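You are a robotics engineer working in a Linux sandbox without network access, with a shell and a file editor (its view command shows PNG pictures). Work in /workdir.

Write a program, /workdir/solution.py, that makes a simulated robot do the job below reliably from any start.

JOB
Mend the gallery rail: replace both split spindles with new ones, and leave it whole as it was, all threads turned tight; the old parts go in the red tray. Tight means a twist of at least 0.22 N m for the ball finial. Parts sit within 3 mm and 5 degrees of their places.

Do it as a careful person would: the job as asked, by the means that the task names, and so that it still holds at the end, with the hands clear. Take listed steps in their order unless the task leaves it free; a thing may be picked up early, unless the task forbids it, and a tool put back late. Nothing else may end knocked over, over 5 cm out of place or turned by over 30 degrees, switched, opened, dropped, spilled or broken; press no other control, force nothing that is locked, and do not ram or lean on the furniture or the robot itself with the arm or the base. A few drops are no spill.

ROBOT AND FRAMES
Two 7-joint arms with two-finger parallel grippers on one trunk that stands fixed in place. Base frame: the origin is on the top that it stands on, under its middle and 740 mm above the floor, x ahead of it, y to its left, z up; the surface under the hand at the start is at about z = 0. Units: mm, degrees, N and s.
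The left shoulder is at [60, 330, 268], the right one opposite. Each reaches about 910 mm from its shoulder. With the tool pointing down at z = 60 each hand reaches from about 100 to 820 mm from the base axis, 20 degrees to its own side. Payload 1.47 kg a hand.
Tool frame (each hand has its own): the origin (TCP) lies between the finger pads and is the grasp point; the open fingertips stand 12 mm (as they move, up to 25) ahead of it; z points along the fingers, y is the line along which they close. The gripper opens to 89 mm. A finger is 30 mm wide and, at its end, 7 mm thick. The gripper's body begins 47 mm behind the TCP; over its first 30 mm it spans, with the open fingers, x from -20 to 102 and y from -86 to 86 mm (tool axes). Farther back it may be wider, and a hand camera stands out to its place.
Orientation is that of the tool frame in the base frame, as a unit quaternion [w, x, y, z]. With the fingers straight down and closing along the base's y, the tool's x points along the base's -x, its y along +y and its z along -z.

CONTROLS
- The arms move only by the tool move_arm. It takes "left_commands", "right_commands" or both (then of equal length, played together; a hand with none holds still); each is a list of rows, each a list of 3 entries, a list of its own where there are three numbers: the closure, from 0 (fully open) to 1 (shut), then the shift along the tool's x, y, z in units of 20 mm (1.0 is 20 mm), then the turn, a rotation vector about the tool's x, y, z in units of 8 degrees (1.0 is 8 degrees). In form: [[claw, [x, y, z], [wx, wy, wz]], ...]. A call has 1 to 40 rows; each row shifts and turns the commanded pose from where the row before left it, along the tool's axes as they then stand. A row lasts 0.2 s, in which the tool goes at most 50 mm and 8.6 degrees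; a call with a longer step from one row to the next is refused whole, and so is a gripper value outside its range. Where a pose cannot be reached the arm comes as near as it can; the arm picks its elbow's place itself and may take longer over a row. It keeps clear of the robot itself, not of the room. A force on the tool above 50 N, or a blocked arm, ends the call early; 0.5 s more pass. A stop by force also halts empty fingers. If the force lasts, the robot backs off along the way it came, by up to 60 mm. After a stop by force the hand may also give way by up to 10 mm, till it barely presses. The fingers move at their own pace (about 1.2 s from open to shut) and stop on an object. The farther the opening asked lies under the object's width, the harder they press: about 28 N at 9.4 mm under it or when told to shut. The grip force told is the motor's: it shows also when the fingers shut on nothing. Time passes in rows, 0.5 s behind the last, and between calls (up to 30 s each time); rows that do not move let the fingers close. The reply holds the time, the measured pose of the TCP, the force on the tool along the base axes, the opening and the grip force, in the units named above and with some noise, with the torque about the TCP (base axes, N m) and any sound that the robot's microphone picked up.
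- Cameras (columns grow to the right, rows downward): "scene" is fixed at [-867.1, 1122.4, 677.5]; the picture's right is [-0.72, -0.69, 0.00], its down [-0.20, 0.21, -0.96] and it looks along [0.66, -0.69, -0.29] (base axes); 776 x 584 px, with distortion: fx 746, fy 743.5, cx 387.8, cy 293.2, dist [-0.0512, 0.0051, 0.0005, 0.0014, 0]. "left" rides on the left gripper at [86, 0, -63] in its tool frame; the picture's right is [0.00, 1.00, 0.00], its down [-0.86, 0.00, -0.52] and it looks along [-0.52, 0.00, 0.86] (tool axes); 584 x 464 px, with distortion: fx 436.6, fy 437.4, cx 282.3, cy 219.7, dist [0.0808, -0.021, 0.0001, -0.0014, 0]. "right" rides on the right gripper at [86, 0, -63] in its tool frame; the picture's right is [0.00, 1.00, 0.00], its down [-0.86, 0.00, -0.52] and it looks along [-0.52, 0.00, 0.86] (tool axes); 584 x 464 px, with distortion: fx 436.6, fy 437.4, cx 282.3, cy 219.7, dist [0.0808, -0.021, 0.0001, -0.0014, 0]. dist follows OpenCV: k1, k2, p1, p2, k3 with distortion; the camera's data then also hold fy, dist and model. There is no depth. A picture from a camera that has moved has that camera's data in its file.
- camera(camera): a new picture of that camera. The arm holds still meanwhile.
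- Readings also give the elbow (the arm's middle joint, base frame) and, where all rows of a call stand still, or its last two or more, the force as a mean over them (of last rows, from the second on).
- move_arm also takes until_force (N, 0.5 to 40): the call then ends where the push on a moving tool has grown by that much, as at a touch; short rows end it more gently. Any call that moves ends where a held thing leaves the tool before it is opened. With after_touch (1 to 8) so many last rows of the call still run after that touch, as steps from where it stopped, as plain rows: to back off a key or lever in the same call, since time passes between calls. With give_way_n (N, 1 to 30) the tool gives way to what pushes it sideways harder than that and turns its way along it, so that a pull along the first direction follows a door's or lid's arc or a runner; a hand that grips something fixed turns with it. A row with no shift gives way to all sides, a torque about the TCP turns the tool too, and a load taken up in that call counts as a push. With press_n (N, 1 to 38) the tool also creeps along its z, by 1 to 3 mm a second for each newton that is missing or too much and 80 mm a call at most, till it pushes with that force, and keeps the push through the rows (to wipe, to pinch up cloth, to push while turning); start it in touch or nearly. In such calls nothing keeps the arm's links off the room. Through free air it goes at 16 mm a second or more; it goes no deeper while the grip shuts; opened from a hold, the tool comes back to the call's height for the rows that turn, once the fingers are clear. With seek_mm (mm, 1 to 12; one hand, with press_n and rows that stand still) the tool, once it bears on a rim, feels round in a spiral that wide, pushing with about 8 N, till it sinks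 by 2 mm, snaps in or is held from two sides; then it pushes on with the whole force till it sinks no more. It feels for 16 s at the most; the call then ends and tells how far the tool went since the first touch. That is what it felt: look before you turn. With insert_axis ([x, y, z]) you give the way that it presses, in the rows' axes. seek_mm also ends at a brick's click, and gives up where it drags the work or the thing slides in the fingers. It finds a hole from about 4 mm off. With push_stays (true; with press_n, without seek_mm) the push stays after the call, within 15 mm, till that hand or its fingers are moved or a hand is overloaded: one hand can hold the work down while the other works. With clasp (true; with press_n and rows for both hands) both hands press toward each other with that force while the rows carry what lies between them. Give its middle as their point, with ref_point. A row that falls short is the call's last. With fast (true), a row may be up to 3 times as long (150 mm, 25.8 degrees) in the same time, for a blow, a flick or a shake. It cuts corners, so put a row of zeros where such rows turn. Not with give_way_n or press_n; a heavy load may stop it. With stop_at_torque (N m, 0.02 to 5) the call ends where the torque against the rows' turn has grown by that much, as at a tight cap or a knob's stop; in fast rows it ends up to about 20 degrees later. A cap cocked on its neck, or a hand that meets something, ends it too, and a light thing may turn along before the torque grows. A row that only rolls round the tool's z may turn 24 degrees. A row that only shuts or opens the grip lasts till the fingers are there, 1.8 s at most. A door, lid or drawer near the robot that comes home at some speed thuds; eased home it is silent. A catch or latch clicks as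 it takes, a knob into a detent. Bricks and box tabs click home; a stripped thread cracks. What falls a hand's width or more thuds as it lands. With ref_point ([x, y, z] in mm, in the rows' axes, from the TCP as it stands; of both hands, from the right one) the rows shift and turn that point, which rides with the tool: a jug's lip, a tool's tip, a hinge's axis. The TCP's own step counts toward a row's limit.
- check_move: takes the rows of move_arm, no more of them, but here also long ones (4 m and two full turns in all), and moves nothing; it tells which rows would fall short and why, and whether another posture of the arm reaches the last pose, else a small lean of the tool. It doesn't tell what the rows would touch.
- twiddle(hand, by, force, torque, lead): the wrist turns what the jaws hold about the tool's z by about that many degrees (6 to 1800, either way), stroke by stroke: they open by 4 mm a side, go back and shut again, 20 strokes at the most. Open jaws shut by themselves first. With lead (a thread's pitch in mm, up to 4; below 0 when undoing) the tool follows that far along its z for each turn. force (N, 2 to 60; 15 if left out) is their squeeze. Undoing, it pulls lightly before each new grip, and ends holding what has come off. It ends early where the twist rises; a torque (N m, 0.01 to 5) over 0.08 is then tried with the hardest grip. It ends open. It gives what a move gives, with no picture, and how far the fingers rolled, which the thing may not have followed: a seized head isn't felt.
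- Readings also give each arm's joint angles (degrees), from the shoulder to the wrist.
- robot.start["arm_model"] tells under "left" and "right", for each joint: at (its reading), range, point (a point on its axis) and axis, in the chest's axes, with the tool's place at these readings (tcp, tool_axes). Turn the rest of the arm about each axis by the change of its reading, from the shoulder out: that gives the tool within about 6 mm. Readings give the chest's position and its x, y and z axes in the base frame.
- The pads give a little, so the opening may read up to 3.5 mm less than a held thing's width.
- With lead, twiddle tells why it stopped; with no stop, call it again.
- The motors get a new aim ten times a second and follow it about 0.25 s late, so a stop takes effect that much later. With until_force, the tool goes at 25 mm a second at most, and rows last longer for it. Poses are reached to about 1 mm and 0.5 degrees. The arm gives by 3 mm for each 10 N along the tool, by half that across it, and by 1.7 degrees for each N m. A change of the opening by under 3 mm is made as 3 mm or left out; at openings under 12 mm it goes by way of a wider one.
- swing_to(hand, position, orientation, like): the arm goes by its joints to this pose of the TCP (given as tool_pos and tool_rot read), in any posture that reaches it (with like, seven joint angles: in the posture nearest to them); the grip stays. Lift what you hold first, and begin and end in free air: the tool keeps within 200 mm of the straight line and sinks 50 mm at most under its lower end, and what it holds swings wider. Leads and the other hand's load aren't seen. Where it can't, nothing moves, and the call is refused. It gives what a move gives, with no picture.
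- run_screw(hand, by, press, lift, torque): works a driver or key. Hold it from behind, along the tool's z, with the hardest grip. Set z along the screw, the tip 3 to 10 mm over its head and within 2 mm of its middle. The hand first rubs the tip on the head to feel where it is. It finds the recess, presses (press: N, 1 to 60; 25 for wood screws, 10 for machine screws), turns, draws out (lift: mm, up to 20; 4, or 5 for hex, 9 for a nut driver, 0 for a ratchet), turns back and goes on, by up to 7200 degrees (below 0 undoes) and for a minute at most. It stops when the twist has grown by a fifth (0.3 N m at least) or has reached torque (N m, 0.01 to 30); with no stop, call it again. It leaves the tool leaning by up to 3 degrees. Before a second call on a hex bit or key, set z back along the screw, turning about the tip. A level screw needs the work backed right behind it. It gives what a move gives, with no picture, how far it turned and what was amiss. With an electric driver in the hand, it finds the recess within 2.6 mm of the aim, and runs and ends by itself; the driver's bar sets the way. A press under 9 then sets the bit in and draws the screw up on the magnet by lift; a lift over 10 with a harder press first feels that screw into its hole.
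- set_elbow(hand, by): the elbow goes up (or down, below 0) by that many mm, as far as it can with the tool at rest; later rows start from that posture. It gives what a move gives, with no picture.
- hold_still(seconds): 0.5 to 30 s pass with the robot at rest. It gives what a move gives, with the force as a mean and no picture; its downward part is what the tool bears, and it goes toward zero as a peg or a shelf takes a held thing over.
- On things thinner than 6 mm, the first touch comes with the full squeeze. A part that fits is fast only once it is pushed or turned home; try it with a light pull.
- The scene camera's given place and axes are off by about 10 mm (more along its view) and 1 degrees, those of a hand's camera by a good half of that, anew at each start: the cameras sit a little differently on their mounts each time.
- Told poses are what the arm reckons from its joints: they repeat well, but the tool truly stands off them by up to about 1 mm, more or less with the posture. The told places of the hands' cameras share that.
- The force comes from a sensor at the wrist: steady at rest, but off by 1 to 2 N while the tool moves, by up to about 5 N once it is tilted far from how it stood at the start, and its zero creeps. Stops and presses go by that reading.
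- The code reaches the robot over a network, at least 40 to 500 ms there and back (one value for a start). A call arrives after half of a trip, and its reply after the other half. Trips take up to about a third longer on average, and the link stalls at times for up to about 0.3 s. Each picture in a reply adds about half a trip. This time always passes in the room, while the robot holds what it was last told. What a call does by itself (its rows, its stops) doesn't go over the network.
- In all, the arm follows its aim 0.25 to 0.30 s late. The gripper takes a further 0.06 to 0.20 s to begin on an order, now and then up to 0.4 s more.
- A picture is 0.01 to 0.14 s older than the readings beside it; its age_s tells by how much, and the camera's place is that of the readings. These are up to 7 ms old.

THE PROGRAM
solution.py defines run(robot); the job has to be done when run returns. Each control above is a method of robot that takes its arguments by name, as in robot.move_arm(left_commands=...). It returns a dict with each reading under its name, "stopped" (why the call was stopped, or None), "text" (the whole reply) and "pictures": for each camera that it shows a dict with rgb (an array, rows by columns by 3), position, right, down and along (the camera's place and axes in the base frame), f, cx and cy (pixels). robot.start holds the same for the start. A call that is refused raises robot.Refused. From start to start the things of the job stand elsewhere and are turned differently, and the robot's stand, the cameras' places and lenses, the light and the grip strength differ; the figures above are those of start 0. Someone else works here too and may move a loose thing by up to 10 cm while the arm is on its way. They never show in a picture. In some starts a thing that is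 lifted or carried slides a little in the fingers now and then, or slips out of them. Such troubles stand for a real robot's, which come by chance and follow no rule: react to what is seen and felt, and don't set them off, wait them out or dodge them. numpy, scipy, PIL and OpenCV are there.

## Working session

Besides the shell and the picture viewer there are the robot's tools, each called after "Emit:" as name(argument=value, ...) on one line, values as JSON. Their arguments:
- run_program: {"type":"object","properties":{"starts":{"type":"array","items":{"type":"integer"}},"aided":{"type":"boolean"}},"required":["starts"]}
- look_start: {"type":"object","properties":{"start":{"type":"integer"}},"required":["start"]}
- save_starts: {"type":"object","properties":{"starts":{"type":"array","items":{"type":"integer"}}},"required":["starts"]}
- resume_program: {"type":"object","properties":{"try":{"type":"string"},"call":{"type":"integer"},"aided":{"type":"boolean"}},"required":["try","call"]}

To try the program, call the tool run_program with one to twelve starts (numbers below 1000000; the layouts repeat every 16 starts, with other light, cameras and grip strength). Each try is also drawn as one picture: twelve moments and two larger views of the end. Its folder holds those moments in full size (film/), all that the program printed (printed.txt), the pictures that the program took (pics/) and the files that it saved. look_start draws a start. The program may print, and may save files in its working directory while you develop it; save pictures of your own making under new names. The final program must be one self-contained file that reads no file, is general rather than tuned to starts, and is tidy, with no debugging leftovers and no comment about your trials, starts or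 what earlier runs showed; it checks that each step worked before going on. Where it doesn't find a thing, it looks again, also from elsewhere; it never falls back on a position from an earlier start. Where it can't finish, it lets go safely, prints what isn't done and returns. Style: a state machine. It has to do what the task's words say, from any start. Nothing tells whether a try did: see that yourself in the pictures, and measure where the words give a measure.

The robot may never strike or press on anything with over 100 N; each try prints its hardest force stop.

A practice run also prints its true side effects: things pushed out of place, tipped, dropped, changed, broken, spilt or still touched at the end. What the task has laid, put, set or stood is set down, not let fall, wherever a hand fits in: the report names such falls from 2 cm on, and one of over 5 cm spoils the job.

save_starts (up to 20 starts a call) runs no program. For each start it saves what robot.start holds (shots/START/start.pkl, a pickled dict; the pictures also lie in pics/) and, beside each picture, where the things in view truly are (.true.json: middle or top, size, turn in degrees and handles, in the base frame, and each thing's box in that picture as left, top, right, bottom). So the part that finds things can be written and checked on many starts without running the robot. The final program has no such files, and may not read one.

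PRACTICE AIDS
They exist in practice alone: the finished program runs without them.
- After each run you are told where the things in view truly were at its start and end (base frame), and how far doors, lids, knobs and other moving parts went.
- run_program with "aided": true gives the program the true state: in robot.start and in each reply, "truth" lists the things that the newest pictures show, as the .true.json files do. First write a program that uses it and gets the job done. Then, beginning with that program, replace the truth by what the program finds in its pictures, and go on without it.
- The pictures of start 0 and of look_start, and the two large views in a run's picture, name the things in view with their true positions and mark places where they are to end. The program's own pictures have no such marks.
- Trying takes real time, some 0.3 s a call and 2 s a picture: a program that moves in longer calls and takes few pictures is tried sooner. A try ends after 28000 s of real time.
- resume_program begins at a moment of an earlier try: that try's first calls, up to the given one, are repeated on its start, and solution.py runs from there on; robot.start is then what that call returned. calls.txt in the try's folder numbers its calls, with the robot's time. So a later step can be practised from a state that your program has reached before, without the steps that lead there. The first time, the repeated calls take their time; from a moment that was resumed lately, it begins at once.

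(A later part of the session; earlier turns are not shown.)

```bash
cd /workdir && sed -n 1,370p dev/p_job.py
```

```text
# ---------------------------------------------------------------- the job

State = Enum('State', 'SURVEY CHOOSE GRASP UNSCREW LIFT PARK DISCARD SEAT_SPINDLE SEAT_HANDRAIL START_FINIAL TIGHTEN '
                      'SEARCH MAKE_ROOM TURN_OVER BACK_OFF FINISH')

THREAD_PITCH = 1.25
TIGHT = 0.35
FIRM_PULL = 4.5  # less than the rail weighs, more than any one part
MOST_STEPS, MOST_REPEATS = 250, 7
HANDOVER = np.array([420, 0, 460])
NEAR_SPOTS, OUTER_SPOTS = [(130, 100), (300, 320), (300, 40)], [(520, 120), (480, 420)]

# Grips on turned parts, best first: the angle from the fingers to the part's foot (toward the camera),
# the height on the part that is gripped, and where that lies in the tool frame.
STANDING_GRIPS = [(20, 90, (0, 0, 0)), (40, 92, (0, 0, 6)), (55, 92, (0, 0, 8)), (0, 90, (0, 0, 0))]
LYING_GRIPS = [(60, 94, (-6, 0, 18)), (75, 94, (-3, 0, 16)), (90, 94, (0, 0, 15)), (-90, 94, (0, 0, 15)),
               (90, 43, (0, 0, 14)), (-90, 43, (0, 0, 14)), (-60, 94, (6, 0, 18)), (120, 94, (6, 0, 18)),
               (60, 43, (-6, 0, 17)), (120, 43, (6, 0, 17)), (90, 12, (0, 0, 14)), (-90, 12, (0, 0, 14)),
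               (120, 14, (6, 0, 17))]
MOST_RISE = {'spindle': 4.5, 'finial': 8, 'handrail': 17}  # how far a grip may stand above its best height
GRIPS = {
    ('spindle', 'new'): STANDING_GRIPS + LYING_GRIPS,
    ('spindle', 'split'): [(55, 90, (0, 0, 3)), *LYING_GRIPS[:3], (30, 90, (0, 0, 3)), *LYING_GRIPS[3:]],
    ('finial', 'new'): [(0, 28.5, (0, 0, -1.5)), (-62, 28.5, (3, 0, 12)), (90, 28.5, (0, 0, 9)),
                        (-90, 28.5, (0, 0, 9))],
}
# Fingers as a rake: the opening, how far the TCP stays behind the part, and the tool's yaw from the stroke.
# Where there is no room behind it, they press on its top.
ON_TOP = -11
RAKES = list(product([0], (17, 12, 7, ON_TOP), (90, -90, 0, 180))) + [(52, -23, 90), (52, -23, -90)]


def grip_angle(hold):
    return np.degrees(np.arctan2(-hold[0, 2], -hold[2, 2]))


class Job:
    """The states of the repair. Each does one step, checks it, and returns the next state."""

    def __init__(self, robot):
        self.robot, self.arms = robot, [Arm(robot, 'left'), Arm(robot, 'right')]
        self.arm = self.fitter = self.clearer = self.arms[0]
        self.bench = self.part = self.errand = self.gauged = None
        self.tight, self.surveys, self.failed = False, 0, []

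    # ------------------------------------------------------------ moving about

    def arm_near(self, place):
        return self.arms[int(place[1] < 0)]

    def other(self, arm):
        return self.arms[arm is self.arms[0]]

    def use(self, arm):
        """Gives the bench over to one arm."""
        if arm is not self.arm:
            self.travel(self.arm.resting)
            self.arm = arm

    def swept(self):
        """Points of the hand and its load, in the tool frame."""
        arm = self.arm
        return np.vstack([hand_points(arm.opening)] + ([apply(arm.hold, arm.held.corners)] if arm.held else []))

    def travel(self, target):
        """Goes up, over and down to the target, no higher than what lies between asks."""
        arm, points, heights = self.arm, self.swept(), self.bench.relief(14, self.arm.held)
        path = arm.path(target, 15)
        floors = np.array([where[2, 3] + 18 - headroom(apply(where, points), heights) for where in path])
        if floors.max() > arm.aim[2, 3]:
            arm.go(raised(arm.aim, floors.max()))
        if floors.max() > target[2, 3]:
            past = min(np.flatnonzero(floors > target[2, 3])[-1] + 1, len(path) - 1)
            arm.go(raised(path[past], floors.max()))
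        arm.reach(target)

    def viewpoint(self, point, yaw, slant, distance):
        """A pose for looking at a point, farther off if the hand has no room or cannot get there; or None."""
        arm, heights, points = self.arm, self.bench.relief(14, self.arm.held), self.swept()
        for farther in range(0, 240, 40):
            target = arm.viewpoint(point, yaw, slant, distance + farther)
            hidden = headroom(np.linspace(point, apply(target, arm.lens_place))[10:], self.bench.ground) < -40
            if headroom(apply(target, points), heights) > 15 and not hidden and not arm.strain(target):
                if arm.reaches(raised(arm.aim, target[2, 3]), target):
                    return target
        return None

    def look_from(self, point, ways, distance, most=1):
        """Pictures of a point from the first of the ways, each a yaw and a slant, that the arm can take."""
        views = []
        for yaw, slant in ways:
            target = self.viewpoint(point, yaw, slant, distance) if len(views) < most else None
            if target is not None:
                self.travel(target)
                views.append(self.arm.look())
        if len(views) < min(most, 2):
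            raise OutOfSight(f'the {self.arm.side} camera does not get a view of {point.round()}')
        return views

    def look_at(self, point, yaw, slant, distance):
        return self.look_from(point, [(yaw, slant), (yaw, 0.7 * slant), (self.bench.front, 20)], distance)[0]

    def overview(self, spots, attempt):
        """Pictures of these spots on both halves of the table, from high up; each attempt looks from another side."""
        views = []
        for arm in self.arms:
            for x, y in spots:
                target = arm.viewpoint(np.array([x, y * arm.sign, 0]), (0, -70, 35)[attempt % 3] * arm.sign, 15, 480)
                if arm.reaches(target):
                    arm.reach(target)
                    views.append(arm.look())
            arm.unwind()
        return views

    def find_near(self, place, shape, tint):
        """Looks at a place from three sides and returns the parts of that kind that are there."""
        bench, ways = self.bench, ((60, 28), (0, 40), (-60, 28), (0, 10), (120, 20), (-120, 20))
        views = self.look_from(place, [(bench.front + yaw, slant) for yaw, slant in ways], 320, most=3)
        seats = [bench.seat(shape, slot) for slot in (bench.empty_slots() if shape == 'spindle' else [0])]
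        return locate(views, shape, tint, place, bench.scene, seats)

    def find_tray(self, views):
        for patch in patches(views, 'red', 38, [self.arm.held] * bool(self.arm.held), least=3000):
            where, size = flat_pose(patch)
            if np.all(np.abs(size - [140, 195]) < 35):
                self.bench.tray = Part('tray', 'red', where)
                fit(views, [self.bench.tray], (12, 12, 0, 0, 0, 4), self.bench.scene, (32, 24, 16, 10, 6, 3))
                return
        raise Trouble('the red tray is not to be seen')

    # ------------------------------------------------------------ looking things over

    def survey(self):
        for arm in self.arms:
            arm.unwind()
        self.bench, views = None, self.overview(NEAR_SPOTS, self.surveys)
        all_round = views + self.overview(OUTER_SPOTS, 0)
        self.surveys += 1
        frames = [where for where, size in map(flat_pose, patches(all_round, 'dark', 125)) if abs(size[1] - 385) < 40]
        if not frames:
            raise Trouble('the rail is not to be seen')
        bench = self.bench = Bench(frames[0])
        self.find_tray(views)
        bench.chart_ground(all_round)
        self.clearer = self.arm_near(bench.tray.place)
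        self.fitter = self.other(self.clearer)
        for arm in (self.clearer, self.fitter):
            self.use(arm)
            self.calibrate([view for view in views if view.eye is arm.eye])
        for patch in patches(views, 'new', 50, bench.scene, least=150)[:3]:
            if len(bench.spindles) < len(SLOTS) + 2:
                bench.spindles += self.find_near(patch.mean(axis=0), 'spindle', 'new')
        tints = [part.tint for part in bench.spindles]
        if tints.count('split') != 2 or tints.count('new') < len(SLOTS):
            raise Trouble(f'{tints.count("split")} split and {tints.count("new")} sound spindles are to be seen')
        self.find_tray(views)
        bench.chart_ground(all_round)
        return State.CHOOSE

    def calibrate(self, far):
        """Learns from the rail how the camera sits on the hand, where the rail is, and which spindles are split."""
        arm, bench = self.arm, self.bench
        middle, back = bench.base.place + 70 * Z, -arm.sign
        views = [self.look_at(middle, bench.front, 50, 290)]
        for yaw in (0, 90 * back):
            self.travel(pose(bench.finial.place + 90 * Z, facing(bench.front + yaw)))
            views.append(arm.look())
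        views += [self.look_at(middle, bench.front + 180 * back, 22, 340), far[-1]]
        options = dict(spread=(10, 10, 0, 0, 0, 3), mount_spread=(4, 4, 9, 0.6, 0.6, 0.6))
        bench.fit_rail(views, reaches=(48, 32, 22, 14, 9, 5), **options)
        if not bench.spindles:
            for slot in SLOTS:
                kinds = [Part('spindle', tint, bench.seat('spindle', slot)) for tint in ('new', 'split')]
                bench.spindles.append(max(kinds, key=lambda part: cover(views[:1], part, bench.scene)))
        if bench.fit_rail(views, reaches=(8, 5, 3, 2, 2), **options) < 0.6:
            raise Trouble(f'the {arm.side} camera does not make out the rail')

    def examine(self):
        """Looks the rail over from the front and notes where each part on it stands."""
        bench = self.bench
        views = [self.look_at(apply(bench.base.pose, [0, 40 * side, 75]), bench.front + 15 * side, 48, 320)
                 for side in (1, -1)]
        mounted = [part for part in bench.loose if bench.seated(part)]
        bench.fit_rail(views)
        for part in mounted:
            if not bench.measure(views, part, (0, 0, 3, 1, 0, 1) if part is bench.handrail else (0, 0, 3, 0, 0, 0)):
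                bench.lose(part)
            elif bench.seated(part):
                part.pose = bench.seat(part.shape, bench.slot_of(part))

    def next_errand(self):
        """The part to take next and what to do with it, or None when all is done."""
        bench = self.bench
        old, empty = bench.old_parts_left(), bench.empty_slots()
        if old or empty or not bench.seated(bench.handrail):
            for part in [bench.finial] + [bench.handrail] * bool(empty):
                if not bench.off_rail(part):
                    return part, State.PARK
            if old:
                return min(old, key=bench.seated), State.DISCARD
            if empty:
                spares = [part for part in bench.spindles if part.tint == 'new' and not bench.seated(part)]
                return min(spares, key=lambda part: length(part.place - bench.base.place)), State.SEAT_SPINDLE
            return bench.handrail, State.SEAT_HANDRAIL
        return None if self.tight and bench.seated(bench.finial) else (bench.finial, State.START_FINIAL)

    def choose(self):
        """Checks the rail after the last step and picks the next one."""
        self.examine()
        if self.bench.lost:
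            return State.SEARCH
        if not self.next_errand():
            return State.FINISH
        self.part, self.errand = self.next_errand()
        arm = self.clearer if self.errand is State.DISCARD else self.fitter
        if arm is not self.arm:
            self.use(arm)
            self.examine()
        return State.SEARCH if self.bench.lost else State.GRASP

    def search(self):
        """Finds a part that has fallen or was moved, and checks that the others are where they were."""
        bench, part = self.bench, self.bench.lost[0]
        self.arm.held = None
        self.arm.grip(max(self.arm.opening, WIDTHS[part.shape] + 4))
        self.robot.hold_still(seconds=2)
        for attempt in range(3):
            self.travel(self.arm.resting)
            self.arm.grip(89)
            views = self.overview(NEAR_SPOTS + OUTER_SPOTS, attempt)
            for other in bench.loose:
                if not bench.seated(other) and cover(views, other, bench.scene) < 0.4:
                    bench.lose(other)
            bench.chart_ground(views)
            for place in sightings(views, part.tint, bench.scene, bench.ground < 80)[:3]:
                self.use(self.arm_near(place - bench.base.place))
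                with suppress(OutOfSight):
                    for found in self.find_near(place, part.shape, part.tint):
                        part.pose = found.pose
                        if part is bench.handrail:
                            centre_on_ends(views, part, bench.scene)
                            reverse = part.pose[:3, 1] @ bench.base.pose[:3, 1] < 0
                            part.pose = part.pose @ pose(axes=turn(180 * reverse * Z))
                        bench.lost.remove(part)
                        bench.chart_ground(views)
                        return State.CHOOSE
        raise Trouble(f'the {part.shape} is not to be found')

    # ------------------------------------------------------------ taking

    def grips(self, part):
        """Tool poses that grip the part, best first."""
        arm, front, frame = self.arm, self.bench.front, part.pose
        if part.shape == 'handrail':
            holds = [(along, pose([along, 0, 15], turn(roll * X) @ turn(spin * Z)) @ pose(-10 * Z))
                     for roll, along, spin in product((180, 0, 90, -90), range(0, 60, 7), (90, -90))]
            front -= 90 * arm.sign
        else:
            frame = pose(part.place, axes_along(frame[:3, 2], facing(front)[:, 0] if lean(frame) < 5 else Z))
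            holds = [(100 * rank, pose(at, turn((180 + angle) * Y)) @ pose(-height * Z, turn(spin * Z)))
                     for rank, (angle, height, at) in enumerate(GRIPS[part.shape, part.tint])
                     for spin in range(0, 360, 15)]
        rated = [(cost + abs(arm.yaw_for(tool) - front) / 2 + 150 * abs(tool[2, 1]), tool)
                 for cost, tool in ((cost, frame @ inverse(hold)) for cost, hold in holds)
                 if lean(tool @ pose(axes=DOWN)) < 62 and abs(tool[2, 1]) < 0.45]
        return [tool for _, tool in sorted(rated, key=lambda entry: entry[0])]

    def has_failed(self, tool, turned=0.2):
        """Whether a pose like this one has been tried in vain since a part was last taken."""
        return any(length(tool[:3, 3] - other[:3, 3]) < 8 and length(tool[:3, :3] - other[:3, :3]) < turned
                   for other in self.failed)

    def gets_to(self, *tools):
        """Whether the arm reaches the poses, coming from above."""
        return self.arm.reaches(raised(self.arm.aim, 300), raised(tools[0], 300), *tools)

    def plan_grip(self, part):
        """The best pose and opening for which the hand has room and which the arm reaches; or None."""
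        heights, seated = self.bench.relief(0, part), self.bench.seated(part)
        for grip in self.grips(part):
            options = []
            for slack, aside in ((20, 0), (10, 0), (10, 2.5), (10, -2.5)):
                tool, opening = grip @ pose(aside * Y), part.width(grip) + slack
                stages = [(opening + 2, back) for back in range(0, 61, 10)] + [(part.width(grip) + 2, 0)]
                room = min(headroom(apply(tool, hand_points(gape) - back * Z), heights) for gape, back in stages)
                rise = 0 if seated else max(1 - room, 0)
                options.append((rise + len(options) / 2, rise, shifted(tool, rise * Z), opening))
            _, rise, tool, opening = min(options, key=lambda option: option[0])
            if rise < MOST_RISE[part.shape] and not self.has_failed(tool) and self.gets_to(tool @ pose(-60 * Z), tool):
                return tool, opening
        return None

    def close_in(self, part, tool):
        """Measures the part from close by and shuts the fingers on it."""
        arm = self.arm
        arm.grip(part.width(tool) + 20)
        views = [self.look_at(tool[:3, 3], arm.yaw_for(tool), 15, 220)]
        self.travel(tool @ pose(-60 * Z))
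        if not self.bench.measure(views + [arm.look()], part):
            raise Dropped(f'the {part.shape} is not where it was')
        plan = self.plan_grip(part)
        if plan is None:
            raise Trouble(f'there is no room for the fingers at the {part.shape}')
        tool, opening = plan
        if length(tool[:3, :3] - arm.aim[:3, :3]) > 0.2 or length(apply(tool, -60 * Z) - arm.aim[:3, 3]) > 20:
            self.travel(tool @ pose(-60 * Z))
        arm.grip(opening)
        arm.ease(tool @ pose(-45 * Z))
        if arm.go(tool, 4, until_force=8) and length(arm.tool[:3, 3] - tool[:3, 3]) > 4:
            raise Trouble(f'something is in the way of the {part.shape}')
        arm.take(part)

    def grasp(self):
        arm, bench, part = self.arm, self.bench, self.part
        plan = self.plan_grip(part)
        if plan is None:
            return State.MAKE_ROOM
        try:
            self.close_in(part, plan[0])
        except Trouble:
            self.failed.append(plan[0])
            raise
        self.failed.clear()
        self.gauged = self.gauge(arm.look(), arm.hold)
        if part is bench.finial and bench.on_stud(part):
            return State.TIGHTEN if self.errand is State.START_FINIAL else State.UNSCREW
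        return State.LIFT

    def rakes(self, part):
        """Ways to move a lying part into the open, best first: opening, first pose, stroke, and whether to press."""
        around, with_part = self.bench.relief(2, part), self.bench.relief(0)
        corners, rated = apply(part.pose, part.corners) - part.middle, []
        for shift, room in sorted(self.bench.ways_out(part), key=lambda entry: -entry[1])[:12]:
            way, across = np.array([shift, np.cross(Z, shift)]) / length(shift)
            met = corners[np.abs(corners @ across) < 17]
            for (opening, gap, yaw), slant, tilt in product(RAKES, (0, 15, 30), (0, 20, -20)):
                axes, press = turn(slant * across + tilt * way) @ facing(heading(way) + yaw), gap == ON_TOP
                tool = pose(part.middle + (np.min(met @ way) - gap) * way, axes) @ pose(-fingertips(opening) * Z)
                hand, stroke = apply(tool, hand_points(opening)), 20 * way if press else shift + max(gap - 7, 0) * way
                swept = hand + np.linspace(0, 1, 7)[:, None, None] * stroke
                rise = 1 - min(headroom(swept.reshape(-1, 3), around) - 6 * press, headroom(hand, with_part))
                tip = hand[(hand - part.middle) @ way < 0, 2].min() + rise
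                if tip < part.middle[2] + met[:, 2].max() + (2 if press else -2):
                    cost = (7 + (slant + abs(tilt)) / 4 if press else tip / 2 + abs(tilt) / 10) - room
                    rated.append((cost, opening, shifted(tool, rise * Z), stroke, press))
        return [plan for _, *plan in sorted(rated, key=lambda entry: entry[0]) if not self.has_failed(plan[1], np.inf)]

    def rake(self, part):
        """Pushes or drags a lying part into the open. Returns whether the arm had a way to."""
        arm = self.arm
        for opening, tool, stroke, press in self.rakes(part)[:100]:
            if self.gets_to(tool):
                self.failed.append(tool)
                arm.grip(opening)
                self.travel(shifted(tool, 40 * Z))
                arm.feel(-(40 + 6 * press) * Z, 3)
                if press:
                    arm.press(5, shift=stroke)
                else:
                    arm.feel(stroke, 12)
                arm.go(shifted(arm.aim, 50 * Z), 15)
                return True
        return False

    def make_room(self):
        """Deals with a part that the hand cannot grip as it lies: moves a neighbour away, or has the other hand
        fetch it, or rakes it into the open. A split spindle that is in the tray stays there."""
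        bench, part = self.bench, self.part
```

```bash
cd /workdir && sed -n 371,710p dev/p_job.py
```

```text
        if part.tint == 'split' and bench.in_tray(part):
            bench.laid.append(part)
            return State.CHOOSE
        for other in {bench.finial, bench.handrail} - {part}:
            gap = cdist(*(apply(one.pose, one.corners)[:, :2] for one in (part, other))).min()
            if gap < 24 and part.middle[2] < SEATS['handrail'] and self.plan_grip(other):
                self.part, self.errand = other, State.PARK
                return State.GRASP
        if not bench.seated(part):
            self.use(self.other(self.arm))
            if self.plan_grip(part):
                self.errand = State.PARK
                return State.GRASP
        nearer = self.arm_near(part.middle - bench.base.place)
        for arm in (nearer, self.other(nearer)) if part.middle[2] < 45 else ():
            self.use(arm)
            if self.rake(part):
                raise Dropped(f'the {part.shape} had to be raked into the open')
        self.failed.clear()
        raise Trouble(f'neither hand can get at the {part.shape}')

    def gauge(self, view, hold, slides=(0,)):
        """How the picture shows the held part to lie in the hand, and how well it bears that out."""
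        part, tried = self.arm.held, []
        for slide in slides:
            part.pose = shifted(view.tool @ hold, -slide * Z)
            support = fit([view], [part], (3, 0.7, 3, 0.7, 4, 0.7), (), (20, 12, 7, 4, 2, 2), view.tool)
            if part.shape == 'handrail' and not self.bench.on_stud(part):
                centre_on_hole(view, part)
            tried.append((support, inverse(view.tool) @ part.pose))
        part.pose = view.tool @ self.arm.hold
        return max(tried, key=lambda entry: entry[0])

    def check_hold(self):
        """Looks at the held part and allows for any slide in the fingers. Returns the picture."""
        arm, (support, seen) = self.arm, self.gauged
        view = arm.look()
        now = self.gauge(view, seen)
        if now[0] < 0.8 * support:
            now = self.gauge(view, seen, (0, 6, 12, 18, 24))
        corners = arm.held.corners
        if now[0] > 0.5 * support and length(apply(now[1], corners) - apply(seen, corners), axis=1).max() > 2.5:
            arm.hold, self.gauged = now[1] @ inverse(seen) @ arm.hold, now
            arm.held.pose = arm.tool @ arm.hold
        return view

    def unscrew(self):
        arm = self.arm
        self.tight = False
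        for _ in range(6):
            if 'come off' in arm.twiddle(by=-1800, lead=-THREAD_PITCH):
                return State.LIFT
        raise Trouble('the finial does not come off')

    def lift(self):
        """Draws the part off its seat, and goes on with the errand if the grip suits it."""
        arm, bench, part = self.arm, self.bench, self.part
        slotted = part.shape == 'spindle' and bench.seated(part)
        way = part.pose[:3, 2] if lean(part.pose) < 30 else Z
        if arm.feel(way * (42 if part is bench.handrail else 26), 15, step=5):
            raise Trouble(f'the {part.shape} is stuck')
        if slotted:
            arm.ease(shifted(arm.aim, 75 * bench.base.pose[:3, 0] + 8 * Z))
        if part is bench.handrail and arm.hold[2, 2] > -0.5:
            return State.TURN_OVER
        angle = grip_angle(arm.hold)
        suits = {State.DISCARD: 15 < abs(angle) < 125,
                 State.SEAT_SPINDLE: -5 < angle < 65 and length(arm.hold[:3, 3]) > 80,
                 State.SEAT_HANDRAIL: abs(arm.hold[0, 3]) < 35 and arm.hold[2, 3] < 31,
                 State.START_FINIAL: abs(angle) < 5}
        return self.errand if suits.get(self.errand) else State.PARK

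    def turn_over(self):
        """Passes a handrail that lay on its side or back to the other hand, which takes it from its top."""
        giver, taker = self.arm, self.other(self.arm)
        self.travel(pose(HANDOVER, facing(0)))
        self.check_hold()
        sideways = turn(90 * giver.sign * X)
        offers = [pose(HANDOVER, sideways @ turn(spin * Z)) @ inverse(giver.hold) for spin in (90, -90)]
        offer = max(offers, key=lambda tool: tool[0, 0] - 3 * tool[2, 2])
        along = offer[0, 3] - HANDOVER[0]
        along += 65 if along < 10 else -65
        tool = pose(HANDOVER + [along, 25 * taker.sign, 0], sideways @ facing(0))
        try:
            giver.reach(offer)
            taker.grip(59)
            taker.reach(tool @ pose(-120 * Z))
            taker.ease(tool)
            taker.take(giver.held)
            self.arm = taker
        finally:
            idle = self.other(self.arm)
            idle.let_go()
            idle.go(idle.aim @ pose(-120 * Z), 15)
            idle.go(idle.resting)
            idle.unwind()
        taker.reach(pose(HANDOVER, facing(0)))
        self.gauged = self.gauge(taker.look(), taker.hold)
        return State.PARK

    # ------------------------------------------------------------ setting down

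    def holding(self, place, yaw, tip=0):
        """The tool pose, at this yaw, that puts the held part's origin at a place, tipped away from its foot's side."""
        hold, level = self.arm.hold, facing(yaw)
        own = hold[:3, :3] @ (np.round(-hold[2, :3]) if self.arm.held is self.bench.handrail else Z)
        axis = np.cos(np.radians(tip)) * Z - np.sin(np.radians(tip)) * level[:, 0]
        axes = Rotation.align_vectors([axis, level[:, 1]], [own, Y], [np.inf, 1])[0].as_matrix()
        return pose(place - axes @ hold[:3, 3], axes)

    def laying(self, middle, yaw, tip):
        """The same with the part's middle over a place, and part or fingers just touching there."""
        tool = self.holding(np.zeros(3), yaw, tip)
        centre = apply(tool @ self.arm.hold @ inverse(self.arm.held.pose), self.arm.held.middle)
        return shifted(tool, middle - [*centre[:2], apply(tool, self.swept())[:, 2].min()])

    def put_down(self, tool, hover):
        """Lowers the part from `hover` mm over the pose until it rests, lets go of it, and backs off."""
        arm, part = self.arm, self.arm.held
        arm.ease(shifted(tool, hover * Z))
        if not arm.feel(-(hover + 18) * Z, 3):
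            raise Trouble(f'nothing bears the {part.shape}')
        arm.let_go()
        arm.go(shifted(arm.aim, 50 * Z), 15)

    def parking(self):
        """A tool pose that sets the held part on a free piece of table: upright if the grip allows, else lying."""
        arm, bench, part = self.arm, self.bench, self.arm.held
        angle, heights, side = grip_angle(arm.hold), bench.relief(25, part), self.fitter.sign
        if part is bench.handrail:
            wanted, tip = [190, 40 * side, 0], 0
            yaws = np.sign(arm.hold[0, 1]) * np.array([90, -90])
        elif part is bench.finial and abs(angle) < 68:
            wanted, tip = [320, 260 * side, 0], 0
            yaws = arm.sign * np.array([0] if abs(angle) < 30 else [-180, -135, -90])
        else:
            wanted, tip = [280, 100 * side, 0], 85 * np.sign(angle)
            yaws = arm.sign * np.sign(angle) * np.array([-90, -45])
        shifts = grid(np.arange(-80, 101, 10), np.arange(-240, 241, 10), [0]).reshape(-1, 3)
        for yaw in yaws:
            first = self.laying(apply(bench.base.pose, wanted), bench.front + yaw, tip)
            points = apply(first, self.swept())
            costs = [length(shift) + 3 * max(-shift[0], 0) + 9 * arm.strain(shifted(first, shift)) for shift in shifts]
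            room = (shift for shift in shifts[np.argsort(costs)] if headroom(points + shift, heights) > -0.5)
            for shift in islice(room, 1):
                tool = shifted(first, shift)
                if arm.reaches(raised(arm.aim, 200), raised(tool, 200), tool):
                    return tool
        raise Trouble(f'there is no free place for the {part.shape}')

    def park(self):
        arm, bench, part = self.arm, self.bench, self.arm.held
        self.travel(shifted(self.parking(), 30 * Z))
        self.check_hold()
        self.put_down(self.parking(), 12)
        part.pose = shifted(part.pose, -part.lowest * Z)
        if not bench.measure([arm.look()], part, (4, 4, 0.5, 3, 3, 4)):
            raise Dropped(f'the {part.shape} did not stay where it was put')
        if self.errand is State.SEARCH:
            bench.lose(part)
        return State.CHOOSE

    def tray_lane(self):
        """A tool pose that lays the held spindle along the tray, on the side where the other one is not."""
        arm, bench, tray = self.arm, self.bench, self.bench.tray
        others = [part.middle for part in bench.spindles if part is not arm.held and bench.in_tray(part)]
        shunned = others[0] if others else bench.base.place
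        lane = max(apply(tray.pose, [[22, 0, 4], [-22, 0, 4]]), key=lambda place: length(place - shunned))
        inward = wrap(heading(tray.pose[:, 1]), -140 * arm.sign, 180)
        for yaw in inward + arm.sign * np.array([0, 12, 180, 168, 192]):
            tool = self.laying(lane, yaw, 78 * np.sign(grip_angle(arm.hold)))
            if arm.reaches(raised(arm.aim, 200), raised(tool, 200), tool):
                return tool
        raise Trouble('the tray is out of reach')

    def discard(self):
        arm, bench, part = self.arm, self.bench, self.arm.held
        self.travel(shifted(self.tray_lane(), 110 * Z))
        view = self.check_hold()
        fit([view], [bench.tray], (5, 5, 0, 0, 0, 3), bench.scene)
        if patches([view], 'red', 20, bench.scene, least=300) or cover([view], bench.tray, bench.scene) < 0.6:
            self.find_tray([self.look_at(bench.tray.place + side * Y, bench.front, 15, 450) for side in (70, -70)])
            self.travel(shifted(self.tray_lane(), 110 * Z))
            self.check_hold()
        tool = self.tray_lane()
        arm.reach(shifted(tool, 70 * Z))
        self.put_down(tool, 36)
        bench.laid.append(part)
        middle, axis = part.middle * [1, 1, 0] + 15 * Z, part.pose[:3, 2] * [1, 1, 0]
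        part.pose = pose(middle, axes_along(axis, Z)) @ pose(-56.5 * Z)
        view = self.look_at(middle, arm.yaw, 15, 280)
        fit([view], [part], (8, 8, 0, 0, 0, 8), bench.scene, (24, 14, 9, 5, 3), pose(middle))
        if cover([view], part, bench.scene) < 0.6:
            raise Dropped('the split spindle is not where it was laid')
        return State.CHOOSE

    def lower_into(self, place, yaw, hover, force):
        """Lowers the held part from `hover` mm over its seat until it bears. Returns the gap that is left."""
        arm = self.arm
        arm.ease(self.holding(place + hover * Z, yaw))
        arm.feel(-(hover + 8) * Z, force, step=1.5)
        self.check_hold()
        return arm.held.place[2] - place[2]

    def seat_part(self, slot, yaw, hover):
        """Lets the held part down onto its tenon or tenons, feeling for them if it does not go home at once."""
        arm, bench, part = self.arm, self.bench, self.arm.held
        for attempt in range(4):
            place = bench.seat(part.shape, slot)[:3, 3]
            arm.ease(self.holding(place + (hover + 15) * Z, yaw))
            view = self.check_hold()
            if part.shape == 'spindle':
                face = bench.base.pose @ pose([0, slot, BASE_TOP])
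                hole = find_hole(view, face, (5, 5))
                place = place if hole is None else place + face[:3, :3] @ hole
            gap = self.lower_into(place, yaw, hover, 7)
            if gap > 2 and (attempt or gap < 8):
                arm.press(10, **({'seek_mm': 4} if attempt else {}))
                gap = part.place[2] - place[2]
            if gap < 2:
                arm.let_go()
                part.pose = bench.seat(part.shape, slot)
                arm.go(shifted(arm.aim, 60 * Z), 15)
                return State.CHOOSE
            arm.go(shifted(arm.aim, (hover + 15 - gap) * Z), 10)
        raise Trouble(f'the {part.shape} does not go home')

    def seat_spindle(self):
        bench = self.bench
        slot = min(bench.empty_slots(), key=lambda slot: length(bench.seat('spindle', slot)[:3, 3] - self.part.place))
        self.travel(self.holding(apply(bench.seat('spindle', slot), [75, 0, 31]), bench.front))
        self.check_hold()
        return self.seat_part(slot, bench.front, 16)

    def seat_handrail(self):
        yaw = self.bench.front + 90 * np.sign(self.arm.hold[0, 1])
        self.travel(self.holding(self.bench.seat('handrail')[:3, 3] + 50 * Z, yaw))
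        return self.seat_part(0, yaw, 35)

    def start_finial(self):
        """Sets the finial on the stud and turns it until a light pull shows that the thread has caught."""
        arm, bench = self.arm, self.bench
        yaw = bench.front + 60
        self.travel(self.holding(bench.seat('finial')[:3, 3] + 30 * Z, yaw))
        for attempt in range(3):
            place = bench.seat('finial')[:3, 3]
            arm.reach(self.holding(place + 30 * Z, yaw))
            self.check_hold()
            if lean(arm.hold @ pose(axes=DOWN)) > 4 or length(arm.hold[:2, 3]) > 3.5:
                return State.PARK
            axis = pose(place - facing(yaw) @ arm.hold[:3, 3], facing(yaw))
            arm.ease(shifted(axis, 16 * Z))
            unloaded = arm.force[2]
            arm.feel(-20 * Z, 3, step=1)
            if attempt:
                arm.press(6, seek_mm=4)
            arm.press(5, roll=135)
            if arm.feel(6 * Z, FIRM_PULL, step=1) or arm.force[2] < unloaded - FIRM_PULL:
                arm.feel(-3 * Z, 3, step=1)
                return State.TIGHTEN
            arm.go(shifted(arm.aim, 15 * Z), 5)
        raise Trouble('the finial does not catch its thread')

    def tighten(self):
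        arm = self.arm
        arm.let_go()
        for _ in range(6):
            arm.go(raised(arm.aim, SEATS['finial'] + 36))
            if 'rose to the torque' in arm.twiddle(by=1800, lead=THREAD_PITCH, torque=TIGHT):
                self.tight = True
                break
        arm.grip(60)
        arm.go(shifted(arm.aim, 60 * Z), 15)
        self.bench.finial.pose = self.bench.seat('finial')
        if not self.tight:
            raise Trouble('the finial does not come tight')
        return State.CHOOSE

    # ------------------------------------------------------------ trouble, and the end

    def back_off(self):
        """Gets clear after a step that went wrong; what is in the hand is then set down and measured anew."""
        arm = self.arm
        if not self.bench or not self.part:
            return State.SURVEY
        if arm.held and arm.feel(45 * Z, FIRM_PULL, step=5):
            arm.let_go()
        if arm.held:
            self.errand = State.SEARCH
            return State.PARK
        arm.grip(max(arm.opening, self.part.width(arm.tool) + 10))
        arm.go(shifted(arm.aim, 60 * Z), 15)
        arm.unwind()
        return State.SEARCH if self.bench.lost else State.CHOOSE

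    def finish(self):
        """Lets go of anything held where it is borne, takes the hands clear, and tells what is left undone."""
        with suppress(Trouble, self.robot.Refused):
            if self.arm.held and self.back_off() is State.PARK:
                self.park()
        for arm in (self.arm, *self.arms):
            with suppress(Trouble, self.robot.Refused):
                if arm.held:
                    arm.feel(-arm.aim[2, 3] * Z, 3, step=5)
                    arm.let_go()
            with suppress(Trouble, self.robot.Refused):
                arm.go(raised(arm.aim, 400))
                arm.go(arm.resting)
        print(self.report())

    def report(self):
        bench = self.bench
        if not bench or not self.part:
            return 'Not done: the rail, the spares and the tray were not all found; nothing was touched.'
        faults = {'a split spindle is not in the tray': bench.old_parts_left(),
                  'a sound spindle is missing from the rail': bench.empty_slots(),
                  'the handrail is not on': not bench.seated(bench.handrail),
                  'the finial is not on and tight': not (self.tight and bench.seated(bench.finial))}
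        undone = [what for what, so in faults.items() if so]
        return f'Not done: {"; ".join(undone)}.' if undone else 'The rail is mended.'


def run(robot):
    job, state, setbacks = Job(robot), State.SURVEY, Counter()
    for _ in range(MOST_STEPS):
        if state is State.FINISH or max(setbacks.values(), default=0) > MOST_REPEATS:
            break
        try:
            state = getattr(job, state.name.lower())()
        except (Trouble, robot.Refused) as trouble:
            print(f'{state.name}: {trouble}')
            setbacks[state, job.part] += 1
            if isinstance(trouble, Dropped):
                job.bench.lose(job.part)
            state = State.SEARCH if isinstance(trouble, Dropped) else State.BACK_OFF
    job.finish()
```

```bash
cd /workdir && cat dev/leaf.py dev/sum.py dev/inj.py dev/overlay.py; python dev/leaf.py 040
```

```text
import pickle,glob,sys
for d in sorted(glob.glob(f'/workdir/runs/{sys.argv[1]}*')):
    try: D=pickle.load(open(d+'/data.pkl','rb'))
    except Exception: continue
    last=None; lt=0
    for i,e in enumerate(D):
        for t in e['truth'] or []:
            if t['name']=='rail leaflet':
                c=(t['centre'],t['yaw'])
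                if last and c!=last: print(d.split('/')[-1],f"t {lt:.0f}..{e['t']:.0f}",e['tag'],last,c)
                last=c; lt=e['t']
import sys,glob,re
for d in sorted(glob.glob(f'/workdir/runs/{sys.argv[1]}*')):
    print('==',d.split('/')[-1]); seen=False; last=None
    for l in open(d+'/log.txt'):
        l=l.rstrip()
        if 'TROUBLE' in l: seen=True
        if seen and re.search('TROUBLE|found|measure False|STATE MAKE|Error|STATE PARK',l):
            l=re.sub(r'\s+',' ',l).replace('TROUBLE ','').replace('Trouble','').replace('Dropped','D').replace('State.','')
            print('  ',l[:150])


# ======== DEV: drops on purpose, to practise recovery
_INJ = dict(rng=None, done=set(), left=None, P=dict(handrail=0.6, split=0.4, new=0.6, finial=0.5))
_send = Arm.send
def _inj_send(arm, rows, **o):
    job = _T.get('job'); I = _INJ
    if I['rng'] is None: I['rng'] = np.random.default_rng(int(_tm.time() * 1000) % 2**31)
    if not arm.held or _T['state'] in ('GRASP', 'UNSCREW', 'TIGHTEN'):
        I['left'] = None; return _send(arm, rows, **o)
    part = arm.held; kind = part.tint if part.shape == 'spindle' else part.shape
    key = (id(part), job.errand)
    if key not in I['done']:
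        I['done'].add(key)
        I['left'] = I['rng'].uniform(10, dict(handrail=330, split=480, new=380, finial=480)[kind]) if I['rng'].random() < I['P'][kind] else None
    if I['left'] is not None and 'press_n' not in o:
        for k, row in enumerate(rows):
            I['left'] -= 20 * length(row[1])
            if I['left'] < 0:
                I['left'] = None; claw = 1 - (arm.opening + 9) / 89
                rows = rows[:k] + [[claw, r[1], r[2]] for r in rows[k:k + 3]] + [[claw, [0, 0, 0], [0, 0, 0]]] * 2
                _log('INJECT', kind, job.errand); o.pop('until_force', None)
                arm.note(arm.robot.move_arm(**{arm.side + '_commands': rows[:40]}, **o)); arm.resync(); arm.claw = claw
                raise Dropped(f'(injected) {kind} at {arm.tool[:3, 3].round()}')
    return _send(arm, rows, **o)
Arm.send = _inj_send


# ======== DEV OVERLAY (not in the final program)
import pickle as _pk, traceback as _tb, time as _tm
np.set_printoptions(precision=1, suppress=True, linewidth=200)
_LOG = open('log.txt', 'w'); _DATA = []; _T = {}; _NOW = [0]; _SEEN = []
def _log(*a): print(f'[{_NOW[0]:.0f}]', *a, file=_LOG, flush=True)
def _six(T): return np.r_[T[:3, 3], turn_vector(T[:3, :3])]
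def _truth(r):
    out = []
    for t in r.get('truth', []):
        if 'centre' not in t or 'tilt' not in t or t['name'] == 'rail leaflet': continue
        if not any(n == t['name'] and np.abs(np.array(c) - t['centre']).max() < 2 and abs(tl - t['tilt']) < 2 for n, c, tl in _SEEN[-40:]):
            _SEEN.append((t['name'], t['centre'], t['tilt'])); out.append(f"{t['name'][:6]}{[int(v) for v in t['centre']]} y{int(t['yaw'])} t{t['tilt']}")
    if 'truth' in r: _T['now'] = r['truth']
    if out and _NOW[0]: _log('   TRUE', *out)
def _cmp(part):
    names = {'finial': 'ball finial', 'handrail': 'handrail', 'spindle': 'turned spindle' if part.tint == 'new' else 'split spindle'}
    T = [t for t in _T.get('now', []) if t['name'] == names.get(part.shape)]
    s = f'{part.shape}/{part.tint} mid={part.middle} lean={lean(part.pose):.1f}'
    if T:
        t = min(T, key=lambda t: length(part.middle - t['centre'])); s += f" ERR={part.middle - t['centre']} t{t['tilt']}"
    return s
class _Spy:
    def __init__(s, robot): s._r = robot; s.start = robot.start; s.Refused = robot.Refused; _truth(robot.start)
    def __getattr__(s, name):
        def call(**k):
            r = getattr(s._r, name)(**k); _NOW[0] = r.get('t', _NOW[0])
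            side = k.get('hand') or k.get('camera') or ('left' if 'left_commands' in k else 'right')
            o = {a: b for a, b in k.items() if 'commands' not in a and a not in ('hand', 'like', 'orientation', 'position', 'insert_axis')}
            if name == 'check_move':
                if 'short' in r['text']: _log('   check', r['text'][:200])
            elif name == 'camera': _DATA.append(dict(tag=_T.get('state'), side=side, pic=r['pictures'][side], truth=r.get('truth'), t=_NOW[0]))
            elif name != 'hold_still':
                w, x, y, z = r[side + '_tool_rot']; R = Rotation.from_quat([x, y, z, w]).as_matrix(); yaw = wrap(bearing(R))
                snd = [l for l in r['text'].split('\n') if 'sound' in l or 'hear' in l]
                _log('  ', name[:4], side[0], np.array(r[side + '_tool_pos']), f'yaw {yaw:.0f} pitch {-turn_vector(facing(yaw).T @ R)[1]:.0f}', 'F', np.array(r[side + '_force']), 'o', r[side + '_opening'], 'q4,7', *np.round(r[side + '_joint angles'])[[3, 6]], o or '', (r['stopped'] or '')[:90], *snd)
            _truth(r); return r
        return call
def _wrap(cls, name, after):
    f = getattr(cls, name)
    def g(s, *a, **k):
        r = f(s, *a, **k); after(s, r, *a); return r
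    setattr(cls, name, g)
def _looked(arm, view): _DATA[-1].update(p=arm.tool[:3, 3], R=arm.tool[:3, :3], open=None if arm.held else arm.opening, mount=arm.eye.mount, grey=arm.eye.grey, parts=[(p.shape, p.tint, p.pose.copy()) for p in _T['job'].bench.scene] if _T['job'].bench else []); _log('   look', len(_DATA) - 1)
_wrap(Arm, 'look', _looked)
_wrap(Bench, 'fit_rail', lambda s, r, views, *a: _log(f' rail {r:.2f}', _six(s.base.pose), 'mount', _six(views[0].eye.mount)))
_wrap(Bench, 'measure', lambda s, r, views, part, *a: (not r or not s.seated(part) or _T['state'] != 'CHOOSE' or part.shape != 'spindle') and _log(' measure', r, _cmp(part), 'cover %.2f' % cover(views, part, s.scene)))
_wrap(Job, 'check_hold', lambda s, r: _log(' hold', _six(s.arm.hold)[:3], 'angle %.1f' % grip_angle(s.arm.hold), _cmp(s.arm.held)))
_wrap(Job, 'gauge', lambda s, r, *a: _log(' gauge %.2f' % r[0], r[1][:3, 3], 'angle %.1f' % grip_angle(r[1])))
_wrap(Job, 'find_near', lambda s, r, *a: _log(' found', a[0], [_cmp(p) for p in r]))
_wrap(Job, 'find_tray', lambda s, r, *a: _log(' tray', _six(s.bench.tray.pose)))
_wrap(Job, 'lower_into', lambda s, r, *a: _log(' gap %.1f' % r, 'aimed', a[0]))
for _s in State:
    def _mk(f, n):
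        def g(s):
            _T['state'] = n; _T['job'] = s; _log('STATE', n, s.part and (s.part.shape, s.part.tint), s.errand)
            try: return f(s)
            except Exception as e: _log('TROUBLE', repr(e)); raise
        return g
    setattr(Job, _s.name.lower(), _mk(getattr(Job, _s.name.lower()), _s.name))
_run = run
def run(robot):
    t0 = _tm.process_time()
    try: _run(_Spy(robot))
    except Exception: _log(_tb.format_exc()); raise
    finally: _log('cpu %.0f' % (_tm.process_time() - t0)); _pk.dump(_DATA, open('data.pkl', 'wb'))
040_start1 t 939..948 GRASP ([529.0, -299.0, 133.0], -94.0) ([532.0, -299.0, 133.0], -95.0)
040_start16 t 508..515 GRASP ([522.0, -345.0, 133.0], -79.0) ([526.0, -345.0, 133.0], -80.0)
040_start8 t 1299..1318 SEARCH ([528.0, -320.0, 133.0], -97.0) ([529.0, -320.0, 133.0], -97.0)
```

```bash
cd /workdir && python - <<'E'
import re
def show(d,a,b):
    print('==',d)
    for l in open(f'runs/{d}/log.txt'):
        m=re.match(r'\[(\d+)\]',l)
        if m and a<=int(m[1])<=b: print(re.sub(r'\s+',' ',l)[:210])
show('040_start1',925,952); show('040_start16',495,520); show('040_start8',1290,1322)
E
```

```text
== 040_start1
[927] move l [ 338.3 -100.8 253.8] yaw -15 pitch 17 F [ 0. 1.3 -0.5] o 88.9 q4,7 88.0 42.0 
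[927] look 111 
[927] rail 0.95 [203.9 -25.3 0. 0. 0. -0. ] mount [-4.6 0.8 -8.7 -0. 0.3 -0.2] 
[927] STATE GRASP ('spindle', 'new') State.SEAT_SPINDLE 
[931] move l [ 338.2 -100.6 253.7] yaw -15 pitch 17 F [ 0.4 0.6 -0.6] o 39.2 q4,7 88.0 42.0 
[936] move l [429.4 -96.7 160.2] yaw 81 pitch -16 F [ 0.6 0.8 -0.9] o 39.2 q4,7 85.0 142.0 
[936] look 112 
[938] move l [ 410.5 -117.2 125.3] yaw 81 pitch -32 F [ 0.4 0.3 -0.5] o 39.2 q4,7 83.0 158.0 
[939] move l [ 410. -116.8 80.4] yaw 81 pitch -32 F [ 0.5 0.7 -0.5] o 39.2 q4,7 85.0 161.0 
[939] look 113 
[939] measure True spindle/new mid=[431.4 -99.3 11.4] lean=93.1 ERR=[ 0.4 -0.3 0.4] t92 cover 1.00 
[942] move l [ 409.9 -116.8 81.1] yaw 81 pitch -32 F [ 0.6 0.8 -0.6] o 27.9 q4,7 85.0 161.0 
[943] move l [ 413.6 -110.3 68.7] yaw 81 pitch -32 F [ 0.6 0.7 -0.4] o 27.9 q4,7 86.0 161.0 {'until_force': 8} 
[947] move l [428.7 -89.9 33.2] yaw 81 pitch -32 F [-0.6 0.2 1.1] o 27.9 q4,7 90.0 162.0 {'until_force': 8} 
[948] move l [428.8 -89.5 32.8] yaw 81 pitch -32 F [ 0.7 0.6 -0.6] o 23.5 q4,7 90.0 162.0 
[948] look 114 
[948] gauge 0.86 [28.9 -0.1 42.9] angle 59.7 
[948] STATE LIFT ('spindle', 'new') State.SEAT_SPINDLE 
[951] move l [429.1 -89.1 59.7] yaw 81 pitch -32 F [ 0.6 0.7 -0.7] o 23.5 q4,7 90.0 161.0 {'until_force': 15} 
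[951] TRUE turned[433, -99, 38] y-7 t92 
[951] STATE PARK ('spindle', 'new') State.SEAT_SPINDLE 
== 040_start16
[495] move r [340. 52.1 253.3] yaw 15 pitch 17 F [-0.3 -0.2 0.3] o 88.9 q4,7 98.0 36.0 
[495] look 55 
[498] move r [339.6 -99.3 253.6] yaw -15 pitch 17 F [0. 0.1 0.4] o 88.9 q4,7 125.0 40.0 
[498] look 56 
[498] rail 0.98 [206.1 -24.3 0. 0. 0. 0. ] mount [ 2.3 0.1 -5.6 0.3 -0.2 -0.1] 
[498] STATE GRASP ('spindle', 'split') State.DISCARD 
[500] move r [339.7 -98.9 253.6] yaw -15 pitch 17 F [0. 0. 0.4] o 38.5 q4,7 125.0 40.0 
[502] move r [ 344.9 -107.5 239.4] yaw 4 pitch 11 F [-0.3 0.1 0.3] o 38.5 q4,7 128.0 25.0 
[505] move r [ 374.8 -154.2 159.9] yaw 103 pitch -16 F [-0.3 0.1 0.5] o 38.5 q4,7 148.0 -93.0 
[505] look 57 
[507] move r [ 368.2 -153.5 131.9] yaw 103 pitch -11 F [-0.3 -0.2 0.1] o 38.5 q4,7 156.0 -88.0 
[508] move r [ 358.9 -153.8 88.5] yaw 103 pitch -3 F [-0.6 -0.3 0.3] o 38.5 q4,7 166.0 -72.0 
[508] look 58 
[508] measure True spindle/split mid=[ 383.5 -190.3 11.6] lean=92.5 ERR=[0.5 0.7 0.6] t92 cover 1.00 
[509] move r [ 358.9 -154. 88.3] yaw 103 pitch -3 F [-0.5 -0.2 0.5] o 28.3 q4,7 166.0 -72.0 
[511] move r [ 361.9 -152.1 73.8] yaw 102 pitch -3 F [-0.3 -0.2 0.3] o 28.3 q4,7 166.0 -69.0 {'until_force': 8} 
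[514] move r [ 372.3 -147.7 32. ] yaw 103 pitch -2 F [-1.2 -0.3 1.8] o 28.0 q4,7 162.0 -44.0 {'until_force': 8} 
[514] TRUE split [382, -192, 11] y6 t92 
[515] move r [ 372.3 -147.7 31.8] yaw 103 pitch -2 F [-0.5 -0.2 0.3] o 22.4 q4,7 162.0 -44.0 
[515] TRUE split [386, -191, 11] y9 t91 
[515] look 59 
[515] gauge 0.81 [11.1 1.9 20.2] angle 88.4 
[515] STATE LIFT ('spindle', 'split') State.DISCARD 
[517] move r [ 371.7 -147.6 56.8] yaw 103 pitch -2 F [-0.4 0.1 0.1] o 22.4 q4,7 164.0 -65.0 {'until_force': 15} 
[517] TRUE split [385, -191, 37] y9 t91 
[517] STATE DISCARD ('spindle', 'split') State.DISCARD 
[517] check right hand would fall short: row 6, 7 (row 6: the arm would meet the robot's body; short by 10.0 mm and 10.0 degrees; no clear posture reaches the last pose from here; it does with the tool turned b
[517] check right hand would fall short: row 3, 4 (row 3: the arm would meet the robot's body; short by 30.0 mm and 8.0 degrees; no clear posture reaches the last pose from here; it does with the tool turned by
[519] move r [ 372.2 -147.6 125.2] yaw 103 pitch -2 F [-0.4 -0.1 0.1] o 22.4 q4,7 161.0 -75.0 
[519] TRUE split [385, -191, 105] y9 t91 
== 040_start8
[1290] move l [401.6 36.4 84.9] yaw -86 pitch -0 F [1. 0.2 0.8] o 59.1 q4,7 132.0 -43.0 
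[1290] look 171 
[1290] measure True handrail/dark mid=[399.9 38.2 10.3] lean=0.0 ERR=[-1.1 0.2 0.3] t0 cover 1.00 
[1293] move l [401.2 36.6 84.6] yaw -86 pitch -0 F [0.4 0.2 0.5] o 59.1 q4,7 132.0 -43.0 
[1294] move l [399.5 37.7 70.1] yaw -86 pitch -0 F [0.5 0.6 0.9] o 59.1 q4,7 133.0 -42.0 {'until_force': 8} 
[1298] move l [400.1 37.8 25.7] yaw -86 pitch 0 F [0.6 0.2 0.5] o 59.1 q4,7 133.0 -40.0 {'until_force': 8} 
[1299] move l [400.1 37.7 26. ] yaw -86 pitch 0 F [0.7 0.3 1.1] o 38.9 q4,7 133.0 -40.0 
[1299] look 172 
[1299] gauge 0.95 [-0.6 0.8 26.1] angle 0.1 
[1299] STATE LIFT ('handrail', 'dark') State.SEAT_HANDRAIL 
[1302] move l [399.8 38.3 67.9] yaw -86 pitch 0 F [ 0.8 0.2 -1.6] o 38.9 q4,7 133.0 -42.0 {'until_force': 15} 
[1302] TRUE handra[400, 38, 52] y-86 t0 
[1302] STATE SEAT_HANDRAIL ('handrail', 'dark') State.SEAT_HANDRAIL 
[1304] move l [398.9 37.3 179. ] yaw -86 pitch -0 F [0.7 0. 0.4] o 0.0 q4,7 126.0 -46.0 stopped in row 4 (left hand): the held thing left the tool; the commanded pose is now the 
[1304] TRUE handra[428, 39, 10] y-89 t0 
[1304] TROUBLE Dropped('the handrail slipped out of the left hand') 
[1304] STATE SEARCH ('handrail', 'dark') State.SEAT_HANDRAIL 
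[1306] move l [399. 37.2 179.1] yaw -86 pitch 0 F [0.7 0.2 0.7] o 42.3 q4,7 126.0 -46.0 
[1312] move l [299.7 430.5 400. ] yaw -0 pitch -0 F [ 0.3 -0.1 0.6] o 42.3 q4,7 122.0 -15.0 
[1314] move l [299.9 430.5 399.7] yaw 0 pitch -0 F [0.7 0.3 0.8] o 88.8 q4,7 122.0 -15.0 
[1318] move l [189.8 100. 378.6] yaw 0 pitch -16 F [ 0.6 -0.1 0.3] o 88.8 q4,7 131.0 24.0 
[1318] look 173 
[1322] move l [359.6 321.4 378.7] yaw 0 pitch -16 F [ 0.5 -0.1 0.9] o 88.8 q4,7 135.0 -6.0 
```

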